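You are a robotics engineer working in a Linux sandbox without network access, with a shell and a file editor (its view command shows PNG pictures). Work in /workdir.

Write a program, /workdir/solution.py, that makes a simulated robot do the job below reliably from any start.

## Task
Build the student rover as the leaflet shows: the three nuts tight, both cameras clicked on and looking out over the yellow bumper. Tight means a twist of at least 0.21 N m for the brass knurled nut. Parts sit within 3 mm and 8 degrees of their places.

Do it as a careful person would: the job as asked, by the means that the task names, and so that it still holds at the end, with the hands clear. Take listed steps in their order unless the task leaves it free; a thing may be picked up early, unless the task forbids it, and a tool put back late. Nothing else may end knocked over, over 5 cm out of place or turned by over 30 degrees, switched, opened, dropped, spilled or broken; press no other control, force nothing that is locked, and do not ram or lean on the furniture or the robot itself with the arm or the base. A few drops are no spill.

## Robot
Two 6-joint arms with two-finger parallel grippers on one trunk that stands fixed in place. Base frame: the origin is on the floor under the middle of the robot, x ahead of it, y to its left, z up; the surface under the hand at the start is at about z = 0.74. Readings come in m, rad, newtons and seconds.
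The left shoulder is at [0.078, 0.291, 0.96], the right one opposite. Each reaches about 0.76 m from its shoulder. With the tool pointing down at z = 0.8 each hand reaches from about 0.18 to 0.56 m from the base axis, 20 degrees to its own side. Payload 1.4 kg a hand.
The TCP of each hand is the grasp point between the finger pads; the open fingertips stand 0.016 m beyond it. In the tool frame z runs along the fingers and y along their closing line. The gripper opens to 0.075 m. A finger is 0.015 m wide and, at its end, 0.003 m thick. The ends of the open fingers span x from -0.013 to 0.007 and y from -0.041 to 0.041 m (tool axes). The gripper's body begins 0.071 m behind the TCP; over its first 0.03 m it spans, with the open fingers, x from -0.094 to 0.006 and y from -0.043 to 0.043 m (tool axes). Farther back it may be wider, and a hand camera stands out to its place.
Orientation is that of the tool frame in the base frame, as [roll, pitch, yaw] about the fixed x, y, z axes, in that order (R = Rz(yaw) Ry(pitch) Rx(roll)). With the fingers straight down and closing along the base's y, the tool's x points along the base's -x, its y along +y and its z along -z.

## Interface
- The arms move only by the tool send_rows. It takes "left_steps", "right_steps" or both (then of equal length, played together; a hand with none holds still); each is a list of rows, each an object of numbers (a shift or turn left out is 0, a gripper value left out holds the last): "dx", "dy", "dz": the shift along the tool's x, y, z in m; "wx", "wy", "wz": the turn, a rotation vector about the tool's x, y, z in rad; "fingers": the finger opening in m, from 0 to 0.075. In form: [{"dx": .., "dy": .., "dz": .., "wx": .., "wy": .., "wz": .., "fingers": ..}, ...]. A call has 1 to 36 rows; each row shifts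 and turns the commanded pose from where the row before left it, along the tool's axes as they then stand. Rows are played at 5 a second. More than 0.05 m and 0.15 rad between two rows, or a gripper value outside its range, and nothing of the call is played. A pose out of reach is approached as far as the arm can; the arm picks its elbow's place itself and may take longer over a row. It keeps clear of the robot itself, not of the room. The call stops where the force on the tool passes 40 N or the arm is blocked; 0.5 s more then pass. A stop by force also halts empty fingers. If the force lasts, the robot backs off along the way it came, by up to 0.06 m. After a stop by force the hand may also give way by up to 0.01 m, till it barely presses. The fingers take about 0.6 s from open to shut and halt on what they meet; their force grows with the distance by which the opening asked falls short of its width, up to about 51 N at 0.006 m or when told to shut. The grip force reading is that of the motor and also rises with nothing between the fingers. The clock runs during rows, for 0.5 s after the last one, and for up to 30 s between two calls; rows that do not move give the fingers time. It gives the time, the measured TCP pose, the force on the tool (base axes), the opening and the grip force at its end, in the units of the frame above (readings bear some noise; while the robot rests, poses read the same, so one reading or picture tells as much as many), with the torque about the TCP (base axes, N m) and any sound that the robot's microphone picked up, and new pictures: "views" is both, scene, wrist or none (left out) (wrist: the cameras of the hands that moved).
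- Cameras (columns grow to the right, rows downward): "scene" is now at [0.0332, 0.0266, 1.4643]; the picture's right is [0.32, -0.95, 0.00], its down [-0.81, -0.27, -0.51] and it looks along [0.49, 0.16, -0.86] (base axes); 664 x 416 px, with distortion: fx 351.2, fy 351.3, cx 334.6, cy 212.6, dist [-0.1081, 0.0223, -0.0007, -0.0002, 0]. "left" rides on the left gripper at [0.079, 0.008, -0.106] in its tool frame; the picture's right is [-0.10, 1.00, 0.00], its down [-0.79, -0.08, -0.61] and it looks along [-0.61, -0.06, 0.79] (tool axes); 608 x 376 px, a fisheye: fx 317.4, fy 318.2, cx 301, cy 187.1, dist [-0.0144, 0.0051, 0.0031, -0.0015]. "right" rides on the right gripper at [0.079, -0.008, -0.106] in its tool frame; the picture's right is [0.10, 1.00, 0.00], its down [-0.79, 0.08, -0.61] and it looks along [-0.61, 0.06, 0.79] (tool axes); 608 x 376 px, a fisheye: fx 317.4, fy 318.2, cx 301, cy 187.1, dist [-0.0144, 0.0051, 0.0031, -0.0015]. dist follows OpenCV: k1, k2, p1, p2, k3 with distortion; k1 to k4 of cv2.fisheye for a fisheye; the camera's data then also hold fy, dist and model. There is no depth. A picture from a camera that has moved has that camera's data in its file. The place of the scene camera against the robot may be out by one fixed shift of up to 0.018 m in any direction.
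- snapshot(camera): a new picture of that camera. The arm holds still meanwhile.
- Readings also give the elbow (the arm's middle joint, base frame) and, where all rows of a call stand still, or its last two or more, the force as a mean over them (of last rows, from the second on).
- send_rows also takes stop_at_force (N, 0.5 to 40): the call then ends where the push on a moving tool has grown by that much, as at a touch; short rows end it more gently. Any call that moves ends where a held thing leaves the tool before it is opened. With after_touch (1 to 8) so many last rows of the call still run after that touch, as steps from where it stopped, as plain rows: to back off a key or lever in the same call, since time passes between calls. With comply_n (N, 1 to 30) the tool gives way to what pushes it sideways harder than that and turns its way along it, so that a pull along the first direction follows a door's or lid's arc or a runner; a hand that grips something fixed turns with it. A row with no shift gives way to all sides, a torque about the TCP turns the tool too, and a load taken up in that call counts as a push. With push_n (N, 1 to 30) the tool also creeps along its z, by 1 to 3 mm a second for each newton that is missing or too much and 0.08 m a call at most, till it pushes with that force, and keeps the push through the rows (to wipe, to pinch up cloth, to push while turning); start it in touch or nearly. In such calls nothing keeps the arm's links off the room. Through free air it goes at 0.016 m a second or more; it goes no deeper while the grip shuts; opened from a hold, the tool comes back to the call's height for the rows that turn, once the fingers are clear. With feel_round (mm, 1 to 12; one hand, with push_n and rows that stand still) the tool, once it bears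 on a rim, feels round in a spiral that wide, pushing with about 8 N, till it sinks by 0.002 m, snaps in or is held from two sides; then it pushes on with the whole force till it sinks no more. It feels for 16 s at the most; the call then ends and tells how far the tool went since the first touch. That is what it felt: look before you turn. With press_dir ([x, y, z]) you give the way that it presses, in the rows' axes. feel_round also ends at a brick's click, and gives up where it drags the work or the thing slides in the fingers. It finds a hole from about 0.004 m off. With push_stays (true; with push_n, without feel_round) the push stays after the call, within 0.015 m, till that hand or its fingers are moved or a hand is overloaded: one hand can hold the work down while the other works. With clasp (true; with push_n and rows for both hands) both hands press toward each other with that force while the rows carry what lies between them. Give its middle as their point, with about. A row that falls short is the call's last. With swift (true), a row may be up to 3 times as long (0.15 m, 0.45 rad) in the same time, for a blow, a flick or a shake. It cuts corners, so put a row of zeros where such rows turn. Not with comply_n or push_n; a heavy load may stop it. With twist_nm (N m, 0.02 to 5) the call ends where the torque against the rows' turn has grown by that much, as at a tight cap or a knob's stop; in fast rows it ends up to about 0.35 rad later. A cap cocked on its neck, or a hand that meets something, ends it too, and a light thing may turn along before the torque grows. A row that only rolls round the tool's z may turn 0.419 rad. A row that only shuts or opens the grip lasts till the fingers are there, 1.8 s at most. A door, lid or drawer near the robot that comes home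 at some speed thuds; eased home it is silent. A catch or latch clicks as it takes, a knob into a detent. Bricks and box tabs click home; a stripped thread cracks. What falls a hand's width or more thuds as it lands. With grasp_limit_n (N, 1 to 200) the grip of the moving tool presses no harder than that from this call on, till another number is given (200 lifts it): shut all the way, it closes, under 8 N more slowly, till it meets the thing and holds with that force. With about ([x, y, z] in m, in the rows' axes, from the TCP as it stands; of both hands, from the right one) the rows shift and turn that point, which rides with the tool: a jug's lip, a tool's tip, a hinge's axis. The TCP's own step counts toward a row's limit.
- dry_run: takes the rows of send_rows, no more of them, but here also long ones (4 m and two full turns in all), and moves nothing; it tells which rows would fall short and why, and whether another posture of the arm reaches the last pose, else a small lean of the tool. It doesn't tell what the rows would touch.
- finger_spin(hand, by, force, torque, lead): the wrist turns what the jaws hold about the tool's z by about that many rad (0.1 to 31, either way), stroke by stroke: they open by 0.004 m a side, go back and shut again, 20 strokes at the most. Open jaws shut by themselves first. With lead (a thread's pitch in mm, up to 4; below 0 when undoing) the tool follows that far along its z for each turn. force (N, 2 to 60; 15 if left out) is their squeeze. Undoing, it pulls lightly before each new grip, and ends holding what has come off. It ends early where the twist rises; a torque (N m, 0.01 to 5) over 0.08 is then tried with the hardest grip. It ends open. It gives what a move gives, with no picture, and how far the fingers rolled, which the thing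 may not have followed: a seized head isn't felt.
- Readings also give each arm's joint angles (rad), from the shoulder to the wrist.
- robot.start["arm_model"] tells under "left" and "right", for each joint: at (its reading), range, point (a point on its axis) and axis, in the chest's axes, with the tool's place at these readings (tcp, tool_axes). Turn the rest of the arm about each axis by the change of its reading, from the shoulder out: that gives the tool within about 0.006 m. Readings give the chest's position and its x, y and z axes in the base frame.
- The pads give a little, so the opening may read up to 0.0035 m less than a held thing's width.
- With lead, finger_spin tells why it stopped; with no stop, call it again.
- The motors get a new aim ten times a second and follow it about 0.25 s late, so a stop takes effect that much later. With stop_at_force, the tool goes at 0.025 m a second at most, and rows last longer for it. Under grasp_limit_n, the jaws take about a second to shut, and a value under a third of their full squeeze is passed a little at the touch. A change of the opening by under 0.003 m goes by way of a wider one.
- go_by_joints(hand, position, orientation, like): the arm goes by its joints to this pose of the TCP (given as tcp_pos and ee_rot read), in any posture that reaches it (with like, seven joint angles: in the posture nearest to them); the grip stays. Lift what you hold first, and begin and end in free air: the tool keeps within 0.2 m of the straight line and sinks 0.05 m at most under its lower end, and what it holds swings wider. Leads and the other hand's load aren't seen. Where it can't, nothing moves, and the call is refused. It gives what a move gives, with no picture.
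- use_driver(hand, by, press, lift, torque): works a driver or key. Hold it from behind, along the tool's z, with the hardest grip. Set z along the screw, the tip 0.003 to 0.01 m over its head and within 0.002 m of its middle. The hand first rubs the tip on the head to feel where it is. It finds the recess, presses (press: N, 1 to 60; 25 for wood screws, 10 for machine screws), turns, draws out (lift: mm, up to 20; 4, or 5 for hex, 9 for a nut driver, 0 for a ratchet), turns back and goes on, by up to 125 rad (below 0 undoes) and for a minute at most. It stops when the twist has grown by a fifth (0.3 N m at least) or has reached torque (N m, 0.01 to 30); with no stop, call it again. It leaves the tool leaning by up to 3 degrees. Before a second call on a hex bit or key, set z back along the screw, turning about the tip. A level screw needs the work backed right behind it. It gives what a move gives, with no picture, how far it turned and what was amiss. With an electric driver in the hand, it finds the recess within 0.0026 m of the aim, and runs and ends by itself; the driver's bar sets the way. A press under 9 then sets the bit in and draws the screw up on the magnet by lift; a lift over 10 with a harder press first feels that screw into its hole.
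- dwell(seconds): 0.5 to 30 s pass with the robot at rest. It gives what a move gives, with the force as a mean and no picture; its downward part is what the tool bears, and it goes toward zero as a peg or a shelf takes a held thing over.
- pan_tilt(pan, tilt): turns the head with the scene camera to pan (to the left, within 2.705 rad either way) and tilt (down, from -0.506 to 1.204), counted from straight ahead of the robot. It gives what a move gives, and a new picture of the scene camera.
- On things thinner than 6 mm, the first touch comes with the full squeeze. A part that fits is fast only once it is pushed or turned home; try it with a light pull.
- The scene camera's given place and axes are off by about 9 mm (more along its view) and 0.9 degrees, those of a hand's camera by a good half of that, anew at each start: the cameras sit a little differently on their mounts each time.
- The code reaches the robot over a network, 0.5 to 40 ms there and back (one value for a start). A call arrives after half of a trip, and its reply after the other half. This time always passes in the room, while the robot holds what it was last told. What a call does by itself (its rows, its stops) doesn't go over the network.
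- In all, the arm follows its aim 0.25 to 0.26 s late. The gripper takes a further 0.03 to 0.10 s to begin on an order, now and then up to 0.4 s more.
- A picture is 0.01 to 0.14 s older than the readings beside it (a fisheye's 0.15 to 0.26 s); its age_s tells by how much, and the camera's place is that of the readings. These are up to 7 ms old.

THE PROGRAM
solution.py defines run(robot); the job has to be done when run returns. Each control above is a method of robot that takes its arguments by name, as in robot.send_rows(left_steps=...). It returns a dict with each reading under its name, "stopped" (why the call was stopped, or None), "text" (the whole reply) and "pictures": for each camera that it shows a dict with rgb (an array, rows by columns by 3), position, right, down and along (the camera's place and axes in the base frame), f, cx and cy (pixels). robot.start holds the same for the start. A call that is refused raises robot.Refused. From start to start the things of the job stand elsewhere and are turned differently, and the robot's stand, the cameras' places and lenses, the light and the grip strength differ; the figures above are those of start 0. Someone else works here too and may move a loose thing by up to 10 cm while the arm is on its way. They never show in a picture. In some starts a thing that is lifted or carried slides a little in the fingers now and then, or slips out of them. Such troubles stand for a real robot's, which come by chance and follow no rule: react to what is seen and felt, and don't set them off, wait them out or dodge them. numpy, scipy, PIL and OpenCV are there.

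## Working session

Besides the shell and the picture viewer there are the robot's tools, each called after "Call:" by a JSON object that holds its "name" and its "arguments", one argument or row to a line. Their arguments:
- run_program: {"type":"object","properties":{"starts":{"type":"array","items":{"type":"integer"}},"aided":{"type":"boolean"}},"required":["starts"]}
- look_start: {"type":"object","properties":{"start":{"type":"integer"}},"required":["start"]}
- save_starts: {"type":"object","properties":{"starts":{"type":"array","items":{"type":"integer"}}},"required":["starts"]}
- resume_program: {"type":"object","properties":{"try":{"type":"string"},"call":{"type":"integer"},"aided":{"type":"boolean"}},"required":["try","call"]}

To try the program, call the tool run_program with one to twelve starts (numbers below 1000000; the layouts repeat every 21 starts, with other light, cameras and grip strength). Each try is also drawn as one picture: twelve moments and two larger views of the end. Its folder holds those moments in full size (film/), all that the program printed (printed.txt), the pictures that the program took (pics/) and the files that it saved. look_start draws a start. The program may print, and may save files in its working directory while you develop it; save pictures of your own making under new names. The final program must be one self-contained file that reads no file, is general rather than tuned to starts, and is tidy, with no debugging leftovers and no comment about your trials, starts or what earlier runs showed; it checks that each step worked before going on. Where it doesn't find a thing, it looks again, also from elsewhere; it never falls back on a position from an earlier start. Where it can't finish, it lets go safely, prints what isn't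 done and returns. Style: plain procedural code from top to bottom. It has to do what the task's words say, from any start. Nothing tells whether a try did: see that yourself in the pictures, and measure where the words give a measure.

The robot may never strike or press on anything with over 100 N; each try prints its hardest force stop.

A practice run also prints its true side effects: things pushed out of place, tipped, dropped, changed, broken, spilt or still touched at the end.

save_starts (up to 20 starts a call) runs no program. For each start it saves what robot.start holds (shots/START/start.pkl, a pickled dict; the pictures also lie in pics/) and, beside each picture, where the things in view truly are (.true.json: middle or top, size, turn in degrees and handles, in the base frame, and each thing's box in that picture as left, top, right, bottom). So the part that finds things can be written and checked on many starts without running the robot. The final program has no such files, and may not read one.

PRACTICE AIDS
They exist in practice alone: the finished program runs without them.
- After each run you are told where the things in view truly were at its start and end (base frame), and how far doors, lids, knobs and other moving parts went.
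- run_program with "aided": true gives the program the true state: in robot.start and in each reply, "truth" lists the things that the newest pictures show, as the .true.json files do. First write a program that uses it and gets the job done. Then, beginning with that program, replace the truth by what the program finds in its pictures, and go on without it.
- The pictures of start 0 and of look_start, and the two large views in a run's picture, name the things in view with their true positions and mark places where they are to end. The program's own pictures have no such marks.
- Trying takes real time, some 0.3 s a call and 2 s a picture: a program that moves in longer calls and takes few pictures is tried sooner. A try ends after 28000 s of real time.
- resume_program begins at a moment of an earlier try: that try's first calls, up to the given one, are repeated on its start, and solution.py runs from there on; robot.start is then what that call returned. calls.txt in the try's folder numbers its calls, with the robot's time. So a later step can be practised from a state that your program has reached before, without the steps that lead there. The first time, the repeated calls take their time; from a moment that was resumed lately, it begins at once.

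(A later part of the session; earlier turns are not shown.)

```bash
cd /workdir && ls -la . src dev runs && cat mk.sh && wc -l src/*.py dev/*.py
```

```text
.:
total 96
drwxr-xr-x  9 agent agent  4096 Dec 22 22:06 .
drwxr-xr-x 22 root  root   4096 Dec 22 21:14 ..
drwxr-xr-x  2 agent agent  4096 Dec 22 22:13 __pycache__
drwxr-xr-x  2 agent agent  4096 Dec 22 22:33 dev
-rwxr-xr-x  1 agent agent   134 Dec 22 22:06 mk.sh
drwxr-xr-x  2 agent agent  4096 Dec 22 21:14 pics
drwxr-xr-x 19 agent agent  4096 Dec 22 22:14 runs
drwxr-xr-x 26 agent agent  4096 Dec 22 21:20 shots
-rw-r--r--  1 agent agent 54928 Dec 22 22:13 solution.py
drwxr-xr-x  2 agent agent  4096 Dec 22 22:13 src
drwxr-xr-x  3 agent agent  4096 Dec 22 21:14 start0

dev:
total 192
drwxr-xr-x 2 agent agent  4096 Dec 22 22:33 .
drwxr-xr-x 9 agent agent  4096 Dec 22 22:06 ..
-rw-r--r-- 1 agent agent 75633 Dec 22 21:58 armerr.pkl
-rw-r--r-- 1 agent agent  1673 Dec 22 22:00 armfit.py
-rw-r--r-- 1 agent agent  1205 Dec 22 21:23 cam.py
-rw-r--r-- 1 agent agent  1582 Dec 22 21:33 cams4.pkl
-rw-r--r-- 1 agent agent  1502 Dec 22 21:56 dims.json
-rw-r--r-- 1 agent agent  2836 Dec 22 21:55 dims1.json
-rw-r--r-- 1 agent agent  2391 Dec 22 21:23 e2.py
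-rw-r--r-- 1 agent agent  1207 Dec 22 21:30 e3.py
-rw-r--r-- 1 agent agent  1336 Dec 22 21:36 e4.py
-rw-r--r-- 1 agent agent  1432 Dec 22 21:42 e5.py
-rw-r--r-- 1 agent agent  2346 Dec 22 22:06 hooks.py
-rw-r--r-- 1 agent agent  2015 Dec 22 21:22 kin.py
-rw-r--r-- 1 agent agent  1837 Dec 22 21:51 mounts.pkl
-rw-r--r-- 1 agent agent  1837 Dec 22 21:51 mounts2.pkl
-rw-r--r-- 1 agent agent  1885 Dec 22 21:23 mv0.py
-rw-r--r-- 1 agent agent   407 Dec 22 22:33 n.py
-rw-r--r-- 1 agent agent  4603 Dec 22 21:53 pm.py
-rw-r--r-- 1 agent agent  2627 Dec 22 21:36 shape.py
-rw-r--r-- 1 agent agent  4094 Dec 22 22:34 t2.py
-rw-r--r-- 1 agent agent  7569 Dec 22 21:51 tl.py
-rw-r--r-- 1 agent agent  9237 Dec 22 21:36 track.py
-rw-r--r-- 1 agent agent   912 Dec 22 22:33 v.py
-rw-r--r-- 1 agent agent   128 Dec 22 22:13 x1.py

runs:
total 76
drwxr-xr-x 19 agent agent 4096 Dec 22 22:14 .
drwxr-xr-x  9 agent agent 4096 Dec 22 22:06 ..
drwxr-xr-x  3 agent agent 4096 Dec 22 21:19 002_start1
drwxr-xr-x  4 agent agent 4096 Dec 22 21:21 004_start4
drwxr-xr-x  4 agent agent 4096 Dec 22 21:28 005_start4
drwxr-xr-x  4 agent agent 4096 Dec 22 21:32 006_start0
drwxr-xr-x  4 agent agent 4096 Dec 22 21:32 006_start1
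drwxr-xr-x  4 agent agent 4096 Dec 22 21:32 006_start3
drwxr-xr-x  4 agent agent 4096 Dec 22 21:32 006_start6
drwxr-xr-x  4 agent agent 4096 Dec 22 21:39 007_start1
drwxr-xr-x  4 agent agent 4096 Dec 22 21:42 008_start1
drwxr-xr-x  4 agent agent 4096 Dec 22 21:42 008_start2
drwxr-xr-x  4 agent agent 4096 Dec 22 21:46 009_start1
drwxr-xr-x  4 agent agent 4096 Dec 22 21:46 009_start2
drwxr-xr-x  4 agent agent 4096 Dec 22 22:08 010_start0
drwxr-xr-x  4 agent agent 4096 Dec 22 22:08 010_start3
drwxr-xr-x  4 agent agent 4096 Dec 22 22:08 010_start5
drwxr-xr-x  4 agent agent 4096 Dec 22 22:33 011_start3
drwxr-xr-x  4 agent agent 4096 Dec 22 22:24 011_start6

src:
total 76
drwxr-xr-x 2 agent agent  4096 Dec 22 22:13 .
drwxr-xr-x 9 agent agent  4096 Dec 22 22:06 ..
-rw-r--r-- 1 agent agent  2082 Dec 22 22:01 a_geom.py
-rw-r--r-- 1 agent agent  2824 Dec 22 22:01 b_arm.py
-rw-r--r-- 1 agent agent  7447 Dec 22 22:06 c_shape.py
-rw-r--r-- 1 agent agent 15713 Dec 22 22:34 d_see.py
-rw-r--r-- 1 agent agent  8777 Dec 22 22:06 e_move.py
-rw-r--r-- 1 agent agent  5364 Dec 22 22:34 f_look.py
-rw-r--r-- 1 agent agent  4860 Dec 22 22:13 g_plan.py
-rw-r--r-- 1 agent agent  6842 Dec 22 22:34 h_work.py
#!/bin/sh
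# usage: mk.sh experiment
cd /workdir; cat src/*.py dev/hooks.py dev/$1.py > solution.py; python3 -m py_compile solution.py
   85 src/a_geom.py
   59 src/b_arm.py
  140 src/c_shape.py
  314 src/d_see.py
  197 src/e_move.py
  111 src/f_look.py
   88 src/g_plan.py
  149 src/h_work.py
   29 dev/armfit.py
   24 dev/cam.py
   43 dev/e2.py
   19 dev/e3.py
   26 dev/e4.py
   32 dev/e5.py
   46 dev/hooks.py
   47 dev/kin.py
   32 dev/mv0.py
    5 dev/n.py
   49 dev/pm.py
   67 dev/shape.py
   59 dev/t2.py
  119 dev/tl.py
  199 dev/track.py
   14 dev/v.py
    4 dev/x1.py
 1957 total
```

```bash
cd /workdir && cat src/a_geom.py src/b_arm.py src/c_shape.py
```

```text
"""Builds the student rover as its leaflet shows.

The head camera finds the parts. The hand cameras measure them by fitting models of their edges, which also
calibrates the arms. Each part is then picked, lined up over its place by sight, put in and checked.
"""
import itertools
from math import acos, asin, atan2, cos, degrees, hypot, pi, radians, sin

import cv2
import numpy as np
from scipy.linalg import block_diag
from scipy.optimize import least_squares
from scipy.spatial import ConvexHull, cKDTree
from scipy.spatial.transform import Rotation

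MM = 0.001
TABLE = 0.74
HANDS = ('left', 'right')
norm = np.linalg.norm


class Trouble(Exception):
    """A step did not work."""


# ---------------------------------------------------------------- poses

def pose(R=None, p=(0, 0, 0)):
    T = np.eye(4)
    if R is not None:
        T[:3, :3] = R
    T[:3, 3] = p
    return T


def inv(T):
    return pose(T[:3, :3].T, -T[:3, :3].T @ T[:3, 3])


def carry(T, points):
    return np.asarray(points, float) @ T[:3, :3].T + T[:3, 3]


def shift(x=0, y=0, z=0):
    """A shift in mm."""
    return pose(None, (x * MM, y * MM, z * MM))


def turn(x=0, y=0, z=0):
    """A turn by a rotation vector in degrees."""
    return untwist((0, 0, 0, radians(x), radians(y), radians(z)))


def twist(T):
    return np.concatenate([T[:3, 3], Rotation.from_matrix(T[:3, :3]).as_rotvec()])


def untwist(x):
    return pose(cv2.Rodrigues(np.array(x[3:], float))[0], x[:3])


def gap(A, B):
    """Shift and turn that lead from pose A to pose B, in the base's axes."""
    return twist(pose(B[:3, :3] @ A[:3, :3].T, B[:3, 3] - A[:3, 3]))


def moved(T, x):
    return pose(untwist(x)[:3, :3] @ T[:3, :3], T[:3, 3] + x[:3])


def heading(T):
    return degrees(atan2(T[1, 0], T[0, 0]))


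def lean(T):
    return degrees(acos(min(1, T[2, 2])))


def standing(x, y, yaw=0, z=TABLE):
    return pose(turn(z=yaw)[:3, :3], (x, y, z))


def pointing(yaw=0, pitch=0):
    """The tool pointing down, then swung forward by pitch toward the heading yaw."""
    return turn(z=yaw) @ turn(y=180 - pitch)


# ---------------------------------------------------------------- arm model

FOOT = {'left': np.array([.06, .3, .96]), 'right': np.array([.06, -.3, .96])}
LINKS = np.array([(0, 0, 0), (.02, 0, 0), (0, 0, .264), (-.06, 0, .245), (0, 0, .074), (0, 0, 0), (.044, 0, .1662)])
AXES = np.eye(3)[[2, 1, 1, 1, 0, 2]]
LOW, HIGH = np.array([-2.5, -1.53, .3, -1.53, -1.53, -2.05]), np.array([2.5, 2.05, 3.05, 1.53, 1.53, 2.05])
SAG = np.array([0, .9, 0, 13, 13, 0]) * 1e-3  # rad per N m of the arm's own weight
BIAS = {hand: np.zeros(9) for hand in HANDS}  # offsets of the six joints, and of the arm's foot


def links(hand, q):
    """The tool's pose, and the place and axis of each joint."""
    R, p, places, axes = np.eye(3), FOOT[hand], [], []
    for link, axis, angle in zip(LINKS, AXES, q):
        p = p + R @ link
        places.append(p)
        axes.append(R @ axis)
        R = R @ cv2.Rodrigues(axis * angle)[0]
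    return pose(R, p + R @ LINKS[6]), np.array(places), np.array(axes)


def solve(hand, T):
    """Joint angles that put the read tool at T; the elbow is stretched if T is too far."""
    x, y, z = T[:3, 3] - T[:3, :3] @ LINKS[6] - FOOT[hand]
    swing = atan2(y, x)
    R = np.array([[cos(swing), sin(swing), 0], [-sin(swing), cos(swing), 0], [0, 0, 1]]) @ T[:3, :3]
    pitch = atan2(R[0, 2], R[2, 2]) % (2 * pi)
    out, up = hypot(x, y) - LINKS[1, 0] - LINKS[4, 2] * sin(pitch), z - LINKS[4, 2] * cos(pitch)
    a, b, crank = LINKS[2, 2], hypot(*LINKS[3]), atan2(-LINKS[3, 0], LINKS[3, 2])
    bend = acos(max(-1, min(1, (out * out + up * up - a * a - b * b) / (2 * a * b))))
    shoulder = atan2(out, up) - atan2(b * sin(bend), a + b * cos(bend))
    return np.array([swing, shoulder, bend + crank, pitch - shoulder - bend - crank,
                     -asin(max(-1, min(1, R[1, 2]))), atan2(R[1, 0], R[1, 1])])


def leeway(q):
    """How far the joints are from their ends; below zero, the pose is out of reach."""
    return min((q - LOW).min(), (HIGH - q).min())


def weight_torque(hand, q):
    T, places, axes = links(hand, q)
    middles = np.array([places[1:3].mean(0), places[2:4].mean(0), places[4], carry(T, (-.03, 0, -.1))])
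    borne = (np.arange(6)[:, None] <= (1, 2, 3, 5)) * np.array([9.8, 9.8, 4.9, 8.8])
    lever = borne @ middles - borne.sum(1)[:, None] * places
    return axes[:, 1] * lever[:, 0] - axes[:, 0] * lever[:, 1]


def tool_at(hand, q):
    """Where the tool truly is at these joint readings."""
    return pose(None, BIAS[hand][6:]) @ links(hand, q + BIAS[hand][:6] + SAG * weight_torque(hand, q))[0]


def joints_for(hand, T, exact=True):
    """The joint readings at which the tool truly is at T."""
    q = solve(hand, pose(None, -BIAS[hand][6:]) @ T) - BIAS[hand][:6]
    return q - SAG * weight_torque(hand, q - SAG * weight_torque(hand, q)) if exact else q


# ---------------------------------------------------------------- shapes, in mm
# A part's origin is the middle of its underside; lenses, ports and bumper face its -x.

DARK, LIGHT, ANY = (-.58, -.58, -.58), (.58, .58, .58), (0, 0, 0)
BLUE, RED, YELLOW = (-.85, -.2, .5), (.6, -.65, -.45), (.5, .2, -.85)
BEIGE, BLACK, SLATE, SILVER = (148, 133, 108), (42, 40, 38), (62, 62, 62), (150, 146, 138)
RODS = ((58, 0), (-30, 75), (-30, -75))
ROUND = ('nut', 'short post', 'long post', 'mast')


def circle(r, x=0, y=0, n=32):
    a = np.arange(n) * 2 * pi / n
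    return np.c_[x + r * np.cos(a), y + r * np.sin(a)]


def oblong(a, b, x=0, y=0, r=0):
    """Outline of an a by b rectangle with corners of radius r."""
    return np.array([(x + sx * (a / 2 - r) + r * cos(t), y + sy * (b / 2 - r) + r * sin(t))
                     for k, (sx, sy) in enumerate(((1, 1), (-1, 1), (-1, -1), (1, -1)))
                     for t in (k + np.linspace(0, 1, 6 if r else 1)) * pi / 2])


def level(outline, z):
    return np.c_[outline, np.full(len(outline), float(z))]


def front(outline, x):
    return level(outline, x)[::-1, [2, 0, 1]]


def prism(outline, z0, z1):
    return np.vstack([level(outline, z0), level(outline, z1)])


def turned(profile, x=0, y=0, n=32):
    return np.vstack([level(circle(r, x, y, n), z) for r, z in profile])


def rounded_box(a, b, z0, z1, r):
    steps = [(r * (1 - cos(t)), r * (1 - sin(t))) for t in np.linspace(0, pi / 2, 4)]
    return np.vstack([prism(oblong(a - 2 * i, b - 2 * i, r=r - i), z0 + k, z1 - k) for i, k in steps])


def solid(points, colour=BLACK, tone=ANY, weight=1.0):
    """A convex body. Its outline counts with this weight; tone tells how its inside differs from the outside."""
    hull = ConvexHull(np.asarray(points, float) * MM)
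    points = hull.points[hull.vertices]
    middle = (points.min(0) + points.max(0)) / 2
    planes = hull.equations[np.unique(hull.equations.round(5), axis=0, return_index=True)[1]]
    return dict(points=points, planes=planes, middle=middle, radius=norm(points - middle, axis=1).max(),
                facets=hull.points[hull.simplices], colour=colour, tone=tone, weight=weight)


def patch(points, colour=BLACK, tone=DARK, weight=1.0):
    """A patch on a surface, given counter-clockwise as seen from outside."""
    return dict(points=np.asarray(points, float) * MM, colour=colour, tone=tone, weight=weight)


def tray(a, b, x, y, z0, z1, tone=LIGHT):
    """Four walls round an a by b floor."""
    walls = [oblong(3, b + 6, x + s * (a + 3) / 2, y) for s in (1, -1)]
    walls += [oblong(a + 6, 3, x, y + s * (b + 3) / 2) for s in (1, -1)]
    return [solid(prism(wall, z0, z1), SLATE, weight=0) for wall in walls] + [
        patch(level(oblong(a + 6, b + 6, x, y), z1), None, tone),
        patch(level(oblong(a, b, x, y), z1), None, -np.array(tone))]


def deck(colour, tone):
    half = [(74.5, 31.6), (1.8, 94), (-41.5, 94), (-65.5, 61.4)]
    plate = solid(prism(np.array(half + [(x, -y) for x, y in half]), 0, 6), colour, tone)
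    return [plate] + [patch(level(circle(4.7, x, y), 6), None, ANY) for x, y in RODS]


def part_models():
    angles = np.radians(np.linspace(128, 232, 30))
    bumper = np.c_[np.cos(angles), np.sin(angles)] * 110.7
    base = [solid(turned([(106, 4), (110, 8), (110, 51), (106, 55)], n=96), BLACK, DARK, .5),
            patch(np.vstack([level(bumper, 21.8), level(bumper[::-1], 45)]), (135, 100, 20), (.75, .55, -.35))]
    base += tray(67, 35, -12, 32, 55, 65.6) + tray(67, 35, -12, -32, 55, 65.6)
    base += [solid(turned([(3.9, 55), (3.9, 165), (3.3, 171)], x, y), SLATE, weight=.5) for x, y in RODS]
    ply = deck((182, 142, 96), ANY) + tray(49, 75, -7.5, 0, 6, 17, ANY)
    ply += [patch(level(oblong(55, 81, -7.5), 6), None), patch(level(oblong(49, 75, -7.5), 6), None, LIGHT)]
    top = deck((58, 55, 48), DARK) + tray(25, 89, -43.6, 0, 6, 11.6)
    for y in (40, -40):
        top += [solid(prism(circle(10, 14, y), 6, 20), SLATE, weight=0),
                patch(level(circle(10, 14, y), 20), None, LIGHT), patch(level(circle(4.2, 14, y), 20))]
    computer = [solid(rounded_box(48, 74, 0, 28, 3.7), SILVER)]
    computer += [patch(level(oblong(32, 3.4, 0, 6.5 * i), 28), (90, 87, 80), weight=.5) for i in range(-4, 5)]
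    computer += [patch(front(oblong(13, 7, 6 + 16.7 * i, 19), -24)) for i in (-1, 0, 1)]
    crossbar = [solid(prism(oblong(20, 104, r=10), 0, 13.6), (155, 42, 35), RED),
                solid(prism(circle(3.5), 13.6, 22), SILVER, weight=.3)]
    crossbar += [patch(level(circle(4.4, 0, y), 13.6)) for y in (40, -40)]
    return {
        'base': base, 'plywood deck': ply, 'top deck': top, 'computer': computer, 'crossbar': crossbar,
        'battery': [solid(rounded_box(66, 34, 0, 30, 3.8), (48, 98, 155), BLUE)],
        'nut': [solid(prism(circle(13.3), 0, 16), (150, 103, 26), YELLOW), patch(level(circle(4.3), 16))],
        'white camera': [solid(prism(circle(10), 0, 11), BLACK, DARK),
                         solid(rounded_box(26, 40, 11, 37, 6), (185, 180, 166)), patch(front(circle(5.5, 0, 24), -13))],
        'black camera': [solid(rounded_box(25, 90, 0, 25, 2.5), BLACK, DARK)] + [
            patch(front(circle(6, y, 12.5), -12.5), SLATE, LIGHT) for y in (30, -30)],
        'rack': [solid(prism(oblong(92, 194, r=6), 0, 14), (100, 98, 98), BLUE)],
        'short post': [solid(prism(circle(7.8), 0, 40), (22, 22, 20), DARK), patch(level(circle(4.4), 40))],
        'long post': [solid(prism(circle(7.8), 0, 55), (128, 122, 114)), patch(level(circle(4.2), 55))],
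        'mast': [solid(prism(circle(6.3), 12, 82), SILVER),
                 solid(turned([(3.2, 0), (4, 2), (4, 92), (3.2, 94)]), SILVER)]}


def finger_model(side):
    """One finger, in the tool's axes with the fingers shut."""
    outline = [(-33.9, 0, -23.5), (-6.1, 0, 16), (6.5, 0, 16), (6.5, 2.7, 16), (6.5, 7.5, -10.9), (6.5, 23.7, -49.7),
               (6.5, 23.7, -64)]
    sections = [level(np.array([(6.3, 0), (6.3, y), (x, y), (x, 0)]), z)
                for x, y, z in ((-6, 2.7, 16), (-25, 7.5, -11), (-47, 19, -38), (-70, 23.7, -50), (-94, 23.7, -66))]
    pieces = [np.vstack(pair) for pair in zip(sections, sections[1:])] + [prism(oblong(100, 24, -44, 12), -66, -55)]
    return [patch(np.array(outline) * (1, side, 1))] + [solid(piece * (1, side, 1), weight=0) for piece in pieces]


MODEL = part_models()
MODEL.update({
    'finger+': finger_model(1), 'finger-': finger_model(-1),
    'palm': [solid(prism(oblong(100, 86, -44), -90, -62), weight=0),
             solid(prism(circle(29, -44, 0, 12), -195, -90), weight=0)],
    'stalk': [solid(prism(oblong(110, 24, 40), -124, -112)), solid(prism(oblong(28, 38, 85), -128, -98))]})


def skin(bodies, spacing):
    """Points all over the surface of the bodies."""
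    points = []
    for a, b, c in np.vstack([body['facets'] for body in bodies if 'facets' in body]):
        a, b, c = min((a, b, c), (b, c, a), (c, a, b), key=lambda t: norm(t[1] - t[2]))
        across = np.linspace(b, c, 2 + int(1.5 * norm(c - b) / spacing))
        points.append(np.linspace(a, across, 2 + int(1.5 * norm(b - a) / spacing)).reshape(-1, 3))
    points = np.vstack(points)
    points = points[np.argsort(-norm(points - points.mean(0), axis=1))]
    return points[np.unique((points / spacing).round() @ (1, 1e3, 1e6), return_index=True)[1]]


SKIN = {kind: skin(bodies, (7 if kind in ('palm', 'stalk') else 4) * MM) for kind, bodies in MODEL.items()}
```

```bash
cd /workdir && cat src/d_see.py
```

```text
# ---------------------------------------------------------------- where things are

POSE, PARENT = {}, {}  # each frame's pose in its parent frame; without a parent, in the robot's base frame


def kind_of(name):
    return name.split('#')[0]


def chain(name):
    return [] if name is None else [name] + chain(PARENT.get(name))


def place(name):
    return np.eye(4) if name is None else place(PARENT.get(name)) @ POSE[name]


def attach(name, parent, T=None):
    """Let a thing ride on another frame, at T or else where it is now."""
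    POSE[name] = inv(place(parent)) @ place(name) if T is None else T
    PARENT[name] = parent


def things(root=None):
    """Every thing with a shape, or those that ride on root."""
    return [name for name in POSE if kind_of(name) in MODEL and (root is None or root in chain(name))]


def loose_things():
    return [name for name in things() if PARENT.get(name) is None]


def within(*spreads):
    """Information matrix for these spreads: mm along, then degrees about x, y and z."""
    return np.diag((np.repeat(spreads, 6 // len(spreads)) * np.repeat([MM, pi / 180], 3)) ** -2.)


def flat(mm, deg):
    return within(mm, mm, .02, .01, .01, deg)


# ---------------------------------------------------------------- fitting edges

def project(view, X):
    k = view['dist']
    if view['model'] == 'fisheye':
        r = np.hypot(X[..., 0], X[..., 1]) + 1e-12
        angle = np.arctan2(r, X[..., 2])
        s = np.minimum(angle, 1.3) ** 2
        scale = angle * (1 + s * (k[0] + s * (k[1] + s * (k[2] + s * k[3])))) / r
        x, y = X[..., 0] * scale, X[..., 1] * scale
    else:
        a, b = X[..., 0] / X[..., 2], X[..., 1] / X[..., 2]
        s = a * a + b * b
        scale = 1 + s * (k[0] + s * (k[1] + s * k[4]))
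        x = a * scale + 2 * k[2] * a * b + k[3] * (s + 2 * a * a)
        y = b * scale + 2 * k[3] * a * b + k[2] * (s + 2 * b * b)
    return np.stack([view['f'] * x + view['cx'], view['fy'] * y + view['cy']], -1)


def as_view(picture, camera):
    smooth = cv2.GaussianBlur(np.asarray(picture['rgb'], np.float32), (0, 0), .6)
    strip = cv2.blur(smooth, (1, 4))[::4]
    grain = max(1.0, np.median(norm(strip[:, 2:] - strip[:, :-2], axis=2)))
    return dict(picture, frame=camera + ' camera', smooth=smooth, grain=grain)


def in_picture(view, X, uv):
    rows, columns = view['smooth'].shape[:2]
    return (uv > 4).all(-1) & (uv < (columns - 5, rows - 5)).all(-1) & (X[..., 2] > .53 * norm(X, axis=-1))


def hidden(view, X, owner, names):
    """Which of the points X (camera frame) lie behind one of the named things."""
    out, far = np.zeros(len(X), bool), norm(X, axis=1)
    camera = place(view['frame'])
    for name in names:
        T = inv(place(name)) @ camera
        eye, ways = T[:3, 3], X @ T[:3, :3].T
        if "stalk" in name:
            continue
        margin = np.where(owner == name, -.4, 1.2 if 'finger' in name else -.1) * MM
        for body in MODEL[kind_of(name)]:
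            if 'planes' not in body:
                continue
            middle = body['middle'] - eye
            near = np.flatnonzero(~out & (middle @ middle - (ways @ middle / far) ** 2 < (body['radius'] + .002) ** 2))
            if len(near):
                rate = ways[near] @ body['planes'][:, :3].T
                room = margin[near, None] - body['planes'][:, :3] @ eye - body['planes'][:, 3]
                t = room / np.where(np.abs(rate) < 1e-12, 1e-12, rate)
                out[near] |= np.maximum(np.where(rate < 0, t, 0).max(1), 0) < np.where(rate >= 0, t, 1).min(1).clip(max=1)
    return out


def edges(view, names):
    """Points along those edges of the named things that the view should show, or None."""
    to_camera, found = inv(place(view['frame'])), []
    for name in names:
        T = to_camera @ place(name)
        for body in MODEL[kind_of(name)]:
            if not body['weight']:
                continue
            V = carry(T, body['points'])
            ahead = V.mean(0) / norm(V.mean(0))
            if ahead[2] < .2 or (V @ ahead).min() < .01:
                continue
            if 'planes' in body:
                spread = (V / (V @ ahead)[:, None])[:, :2].astype(np.float32)
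                V = V[cv2.convexHull(spread, returnPoints=False)[:, 0]]
            uv = project(view, V)
            step, hop = np.roll(V, -1, 0) - V, np.roll(uv, -1, 0) - uv
            sense = np.sign(np.sum(uv[:, 0] * hop[:, 1] - uv[:, 1] * hop[:, 0]))
            run = np.append(0, np.cumsum(norm(hop, axis=1) + 1e-9))
            count = max(6, int(run[-1] / 3))
            at = np.interp((np.arange(count) + .5) * run[-1] / count, run, np.arange(len(run)))
            i = at.astype(int)
            found.append((V[i] + step[i] * (at - i)[:, None], sense * step[i], np.tile(body['tone'], (count, 1)),
                          np.full(count, body['weight']), np.full(count, name)))
    if not found:
        return None
    E = dict(zip(('X', 'along', 'tone', 'weight', 'owner'), map(np.concatenate, zip(*found))))
    E['uv'] = project(view, E['X'])
    way = project(view, E['X'] + E['along'] * 1e-3) - E['uv']
    E['normal'] = way[:, ::-1] * (1, -1) / (norm(way, axis=1)[:, None] + 1e-18)
    keep = np.flatnonzero(in_picture(view, E['X'], E['uv']))
    keep = keep[~hidden(view, E['X'][keep], E['owner'][keep], things())]
    return {key: column[keep] for key, column in E.items()} if len(keep) else None


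def match(view, E, reach):
    """Where along each point's normal the picture has edges of the right tone, and how clear they are (0 to 1)."""
    offsets = np.arange(-reach - 3, reach + 3.1, .5)
    n, profile = E['normal'][:, None], 0
    for aside in (-1, 0, 1):
        at = (E['uv'][:, None] + n * offsets[:, None] + aside * n[..., ::-1] * (1, -1)).astype(np.float32)
        profile = profile + cv2.remap(view['smooth'], at, None, cv2.INTER_CUBIC, borderMode=cv2.BORDER_REPLICATE) / 3
    own = profile[:, :-4] - profile[:, 4:]
    drop, count = own.copy(), np.ones((len(own), 1, 1), np.float32)
    for step in (1, -1):
        joined = (norm(np.roll(E['uv'], step, 0) - E['uv'], axis=1) < 4) & (norm(np.roll(n, step, 0) - n, axis=2)[:, 0] < .7)
        drop[joined] += np.roll(own, step, 0)[joined]
        count[joined] += 1
    drop /= count
    contrast = norm(drop, axis=2)
    strength = np.where(E['tone'].any(1)[:, None], np.einsum('ndc,nc->nd', drop, E['tone']).clip(0), contrast)
    a, b, c = strength[:, :-2], strength[:, 1:-1], strength[:, 2:]
    peak = (b > a) & (b >= c) & (b > view['grain']) & (b > .25 * cv2.dilate(contrast, np.ones((1, 11)))[:, 1:-1])
    clear = peak * (.75 * b ** 2 / (b ** 2 + (2 * view['grain']) ** 2) + .25 * b / (b + 25))
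    where = offsets[3:-3] + .25 * peak * (a - c) / np.minimum(a - 2 * b + c, -1e-6)
    best = np.argsort(-clear, axis=1)[:, :2 + int(reach / 5)]
    return np.take_along_axis(where, best, 1), np.take_along_axis(clear, best, 1)


def slopes(view, E, frames):
    """How each edge point moves along its normal, in pixels, per twist of each frame."""
    g = np.stack([np.sum((project(view, E['X'] + d) - E['uv']) * E['normal'], 1) for d in np.eye(3) * 1e-6], 1) * 1e6
    J, owners = np.zeros((len(g), 6 * len(frames))), np.unique(E['owner'])
    for k, frame in enumerate(frames):
        sign = np.isin(E['owner'], [name for name in owners if frame in chain(name)]) - 1. * (frame in chain(view['frame']))
        if sign.any():
            T = inv(place(frame)) @ place(view['frame'])
            local = g @ T[:3, :3].T
            J[:, 6 * k:6 * k + 6] = np.c_[local, np.cross(carry(T, E['X']), local)] * sign[:, None]
    return J


def fit(views, names, free, guesses=40, centres=None):
    """Move the frames in free {frame: information on its pose} till the edges of the named things fit the views.

    Many guesses are tried at first, so that no edge is taken for its neighbour. Returns the frames' covariance.
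    """
    centres = {**{frame: POSE[frame] for frame in free}, **(centres or {})}
    info = block_diag(*free.values())
    H, scatter = info[None], np.linalg.cholesky(np.linalg.inv(info))
    for stage, count in enumerate((guesses, guesses // 4, 1, 1)):
        seen = [(view, E) for view, E in ((view, edges(view, names)) for view in views) if E]
        if not seen or not count:
            continue
        J = np.vstack([slopes(view, E, free) for view, E in seen])
        blur = np.concatenate([np.hypot(.55, .15 * MM * view['f'] / norm(E['X'], axis=1)) for view, E in seen])
        weight = np.concatenate([E['weight'] for _, E in seen]) * .27 / blur
        off = np.concatenate([twist(inv(centres[frame]) @ POSE[frame]) for frame in free])
        x = np.random.default_rng(stage).normal(size=(count, len(off))) @ scatter.T
        x *= np.linspace(0, 1, count)[:, None] ** .5 * (.4 if stage else 1.7)
        reach = int(np.clip(np.percentile(np.abs(x @ J.T), 97) + 3, 3, 36))
        where, clear = map(np.vstack, zip(*(match(view, E, reach) for view, E in seen)))
        for width in (max(4, reach / 4), 3, 2, 1.5, 1, 1) if count > 1 else (1.5, 1, 1):
            miss = np.float32(where - (x @ J.T)[..., None])
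            near = np.float32(clear) * np.exp(-.5 * (miss / np.float32(width * blur[:, None])).clip(-9, 9) ** 2)
            miss, near = np.take_along_axis(miss, near.argmax(2)[..., None], 2)[..., 0], near.max(2)
            score = near @ weight - .5 * np.sum((x + off) @ info * (x + off), 1)
            w = near * weight / (width * blur ** 2)
            H = (J.T * w[:, None]) @ J + info
            x = x + np.linalg.solve(H, ((w * miss) @ J - (x + off) @ info)[..., None])[..., 0]
        for frame, step in zip(free, x[score.argmax()].reshape(-1, 6)):
            POSE[frame] = POSE[frame] @ untwist(step)
    return np.linalg.inv(H[0])


def agreement(views, names):
    """The share of the things' edges that the views confirm."""
    confirmed, expected = 0, 3
    for view in views:
        E = edges(view, names)
        if E:
            where, clear = match(view, E, 2)
            blur = np.hypot(.8, .25 * MM * view['f'] / norm(E['X'], axis=1))
            confirmed += E['weight'] @ (clear * np.exp(-.5 * (where / blur[:, None]) ** 2)).max(1)
            expected += E['weight'].sum()
    return confirmed / expected


def sightings(view, names, span):
    """The likeliest shifts of the things across the picture, within span pixels, as turns about the camera."""
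    E = edges(view, names)
    if not E:
        return []
    soft = cv2.GaussianBlur(view['smooth'], (0, 0), .8)
    slope = [np.pad(cv2.Sobel(soft, -1, dx, 1 - dx) / 4, ((span, span), (span, span), (0, 0))) for dx in (1, 0)]
    size = 2 * span + 1
    score = np.zeros((size, size), np.float32)
    for i in range(0, len(E['uv']), 1 + len(E['uv']) // 300):
        (u, v), (nx, ny), tone = E['uv'][i].round().astype(int), np.float32(E['normal'][i]), np.float32(E['tone'][i])
        gx, gy = (g[v:v + size, u:u + size] for g in slope)
        across, along = gx * nx + gy * ny, gx * ny - gy * nx
        if tone.any():
            s = (-across @ tone - np.abs(along @ tone)).clip(0) ** 2
        else:
            s = ((across ** 2 - 3 * along ** 2) @ np.ones(3, np.float32)).clip(0)
        score += E['weight'][i] * s / (s + (2 * view['grain']) ** 2)
    score = cv2.GaussianBlur(score, (0, 0), 1)
    v, u = np.nonzero((score == cv2.dilate(score, np.ones((7, 7)))) & (score > .7 * score.max()))
    middle = E['X'].mean(0)
    rate = (project(view, middle + np.cross(np.eye(3) * 1e-4, middle)) - project(view, middle)).T * 1e4
    return [untwist(np.r_[0, 0, 0, np.linalg.pinv(rate) @ (u[i] - span, v[i] - span)]) for i in np.argsort(-score[v, u])[:4]]


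# ---------------------------------------------------------------- searching the table

CELL = 2.5 * MM


def tints(rgb, table):
    """Brightness and hue against the table's colour."""
    ratio = (np.asarray(rgb) / table).clip(0, 1.6)
    return np.float32((ratio - 1) @ np.array([(.33, .33, .33), (1.8, -1.8, 0), (-.7, -.7, 1.4)]).T)


def stamp(names, eye, middle, half):
    """The things in their colours, as the eye sees them against the table round middle."""
    image, mask = np.zeros((2 * half + 1, 2 * half + 1, 3), np.float32), np.zeros((2 * half + 1, 2 * half + 1), np.float32)
    for name in names:
        T = place(name)
        for body in MODEL[kind_of(name)]:
            if body['colour']:
                V = carry(T, body['points']) - eye
                cast = eye[:2] + V[:, :2] * (TABLE - eye[2]) / V[:, 2:].clip(max=-.005)
                outline = np.int32(((cast - middle) / CELL + half) * 16)
                if 'planes' in body or cv2.contourArea(outline, True) > 0:
                    outline = cv2.convexHull(outline) if 'planes' in body else outline
                    cv2.fillPoly(image, [outline], tints(body['colour'], BEIGE).tolist(), shift=4)
                    cv2.fillPoly(mask, [outline], 1, shift=4)
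    return image, mask


def search(view, name, spots, radius):
    """Poses on the table, within radius of the spots, where the view has the thing's colours; the best first."""
    camera, kind, before = place(view['frame']), kind_of(name), POSE[name]
    if 'table' not in view:
        X = carry(inv(camera), level(np.mgrid[.27:.7:.006, -.18:.62:.006].reshape(2, -1).T, TABLE))
        X = X[in_picture(view, X, project(view, X))]
        u, v = project(view, X).astype(int).T
        colours = view['smooth'][v, u]
        if len(colours) < 50:
            return []
        view['table'] = np.median(colours[colours.sum(1) >= .75 * np.percentile(colours.sum(1), 80)], axis=0)
    half = int((norm(SKIN[kind], axis=1).max() + .03) / CELL)
    size, found = half + int(radius / CELL), []
    cells = (np.mgrid[-size:size + 1, -size:size + 1].T * CELL).reshape(-1, 2)
    others = [other for other in things() if name not in chain(other)]
    for spot in spots:
        X = carry(inv(camera), level(cells + spot, TABLE)).reshape(2 * size + 1, -1, 3)
        uv = project(view, X)
        seen = in_picture(view, X, uv) * (1 - stamp(others, camera[:3, 3], spot, size)[1])
        image = tints(cv2.remap(view['smooth'], np.float32(uv), None, cv2.INTER_LINEAR), view['table']) * seen[..., None]
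        energy = (image ** 2).sum(2)
        for yaw in [0] if kind in ROUND else range(-180, 180, 12):
            POSE[name] = standing(*spot, yaw)
            pattern, mask = stamp(things(name), camera[:3, 3], spot, half)
            pattern, mask = cv2.GaussianBlur(pattern, (0, 0), .7), cv2.dilate(mask, np.ones((9, 9)))
            score = 2 * cv2.matchTemplate(image, pattern, cv2.TM_CCORR) / (
                cv2.matchTemplate(energy, mask, cv2.TM_CCORR) + (pattern ** 2).sum() + 1e-3)
            _, top, _, at = cv2.minMaxLoc(score)
            found.append((top - .04 * (abs(yaw) > 90), standing(*(spot + (np.array(at) + half - size) * CELL), yaw)))
    POSE[name] = before
    return sorted(found, key=lambda one: -one[0])


def find(view, name, spots, radius):
    """Put the thing where it best fits the view, if it is seen anywhere near the spots."""
    before, tried, best = POSE[name], [], (1.0, None)
    for colour, T in search(view, name, spots, radius):
        if len(tried) == 8 or colour < max(.4, best[0] - 1):
            break
        if all(norm(T[:3, 3] - other[:3, 3]) > .015 or abs(heading(inv(T) @ other)) > 5 for other in tried):
            tried.append(T)
            POSE[name] = T
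            fit([view], things(name), {name: flat(4, 5)}, 20)
            best = max(best, (colour + agreement([view], things(name)), POSE[name]), key=lambda one: one[0])
    POSE[name] = before if best[1] is None else best[1]
    return best[1] is not None
```

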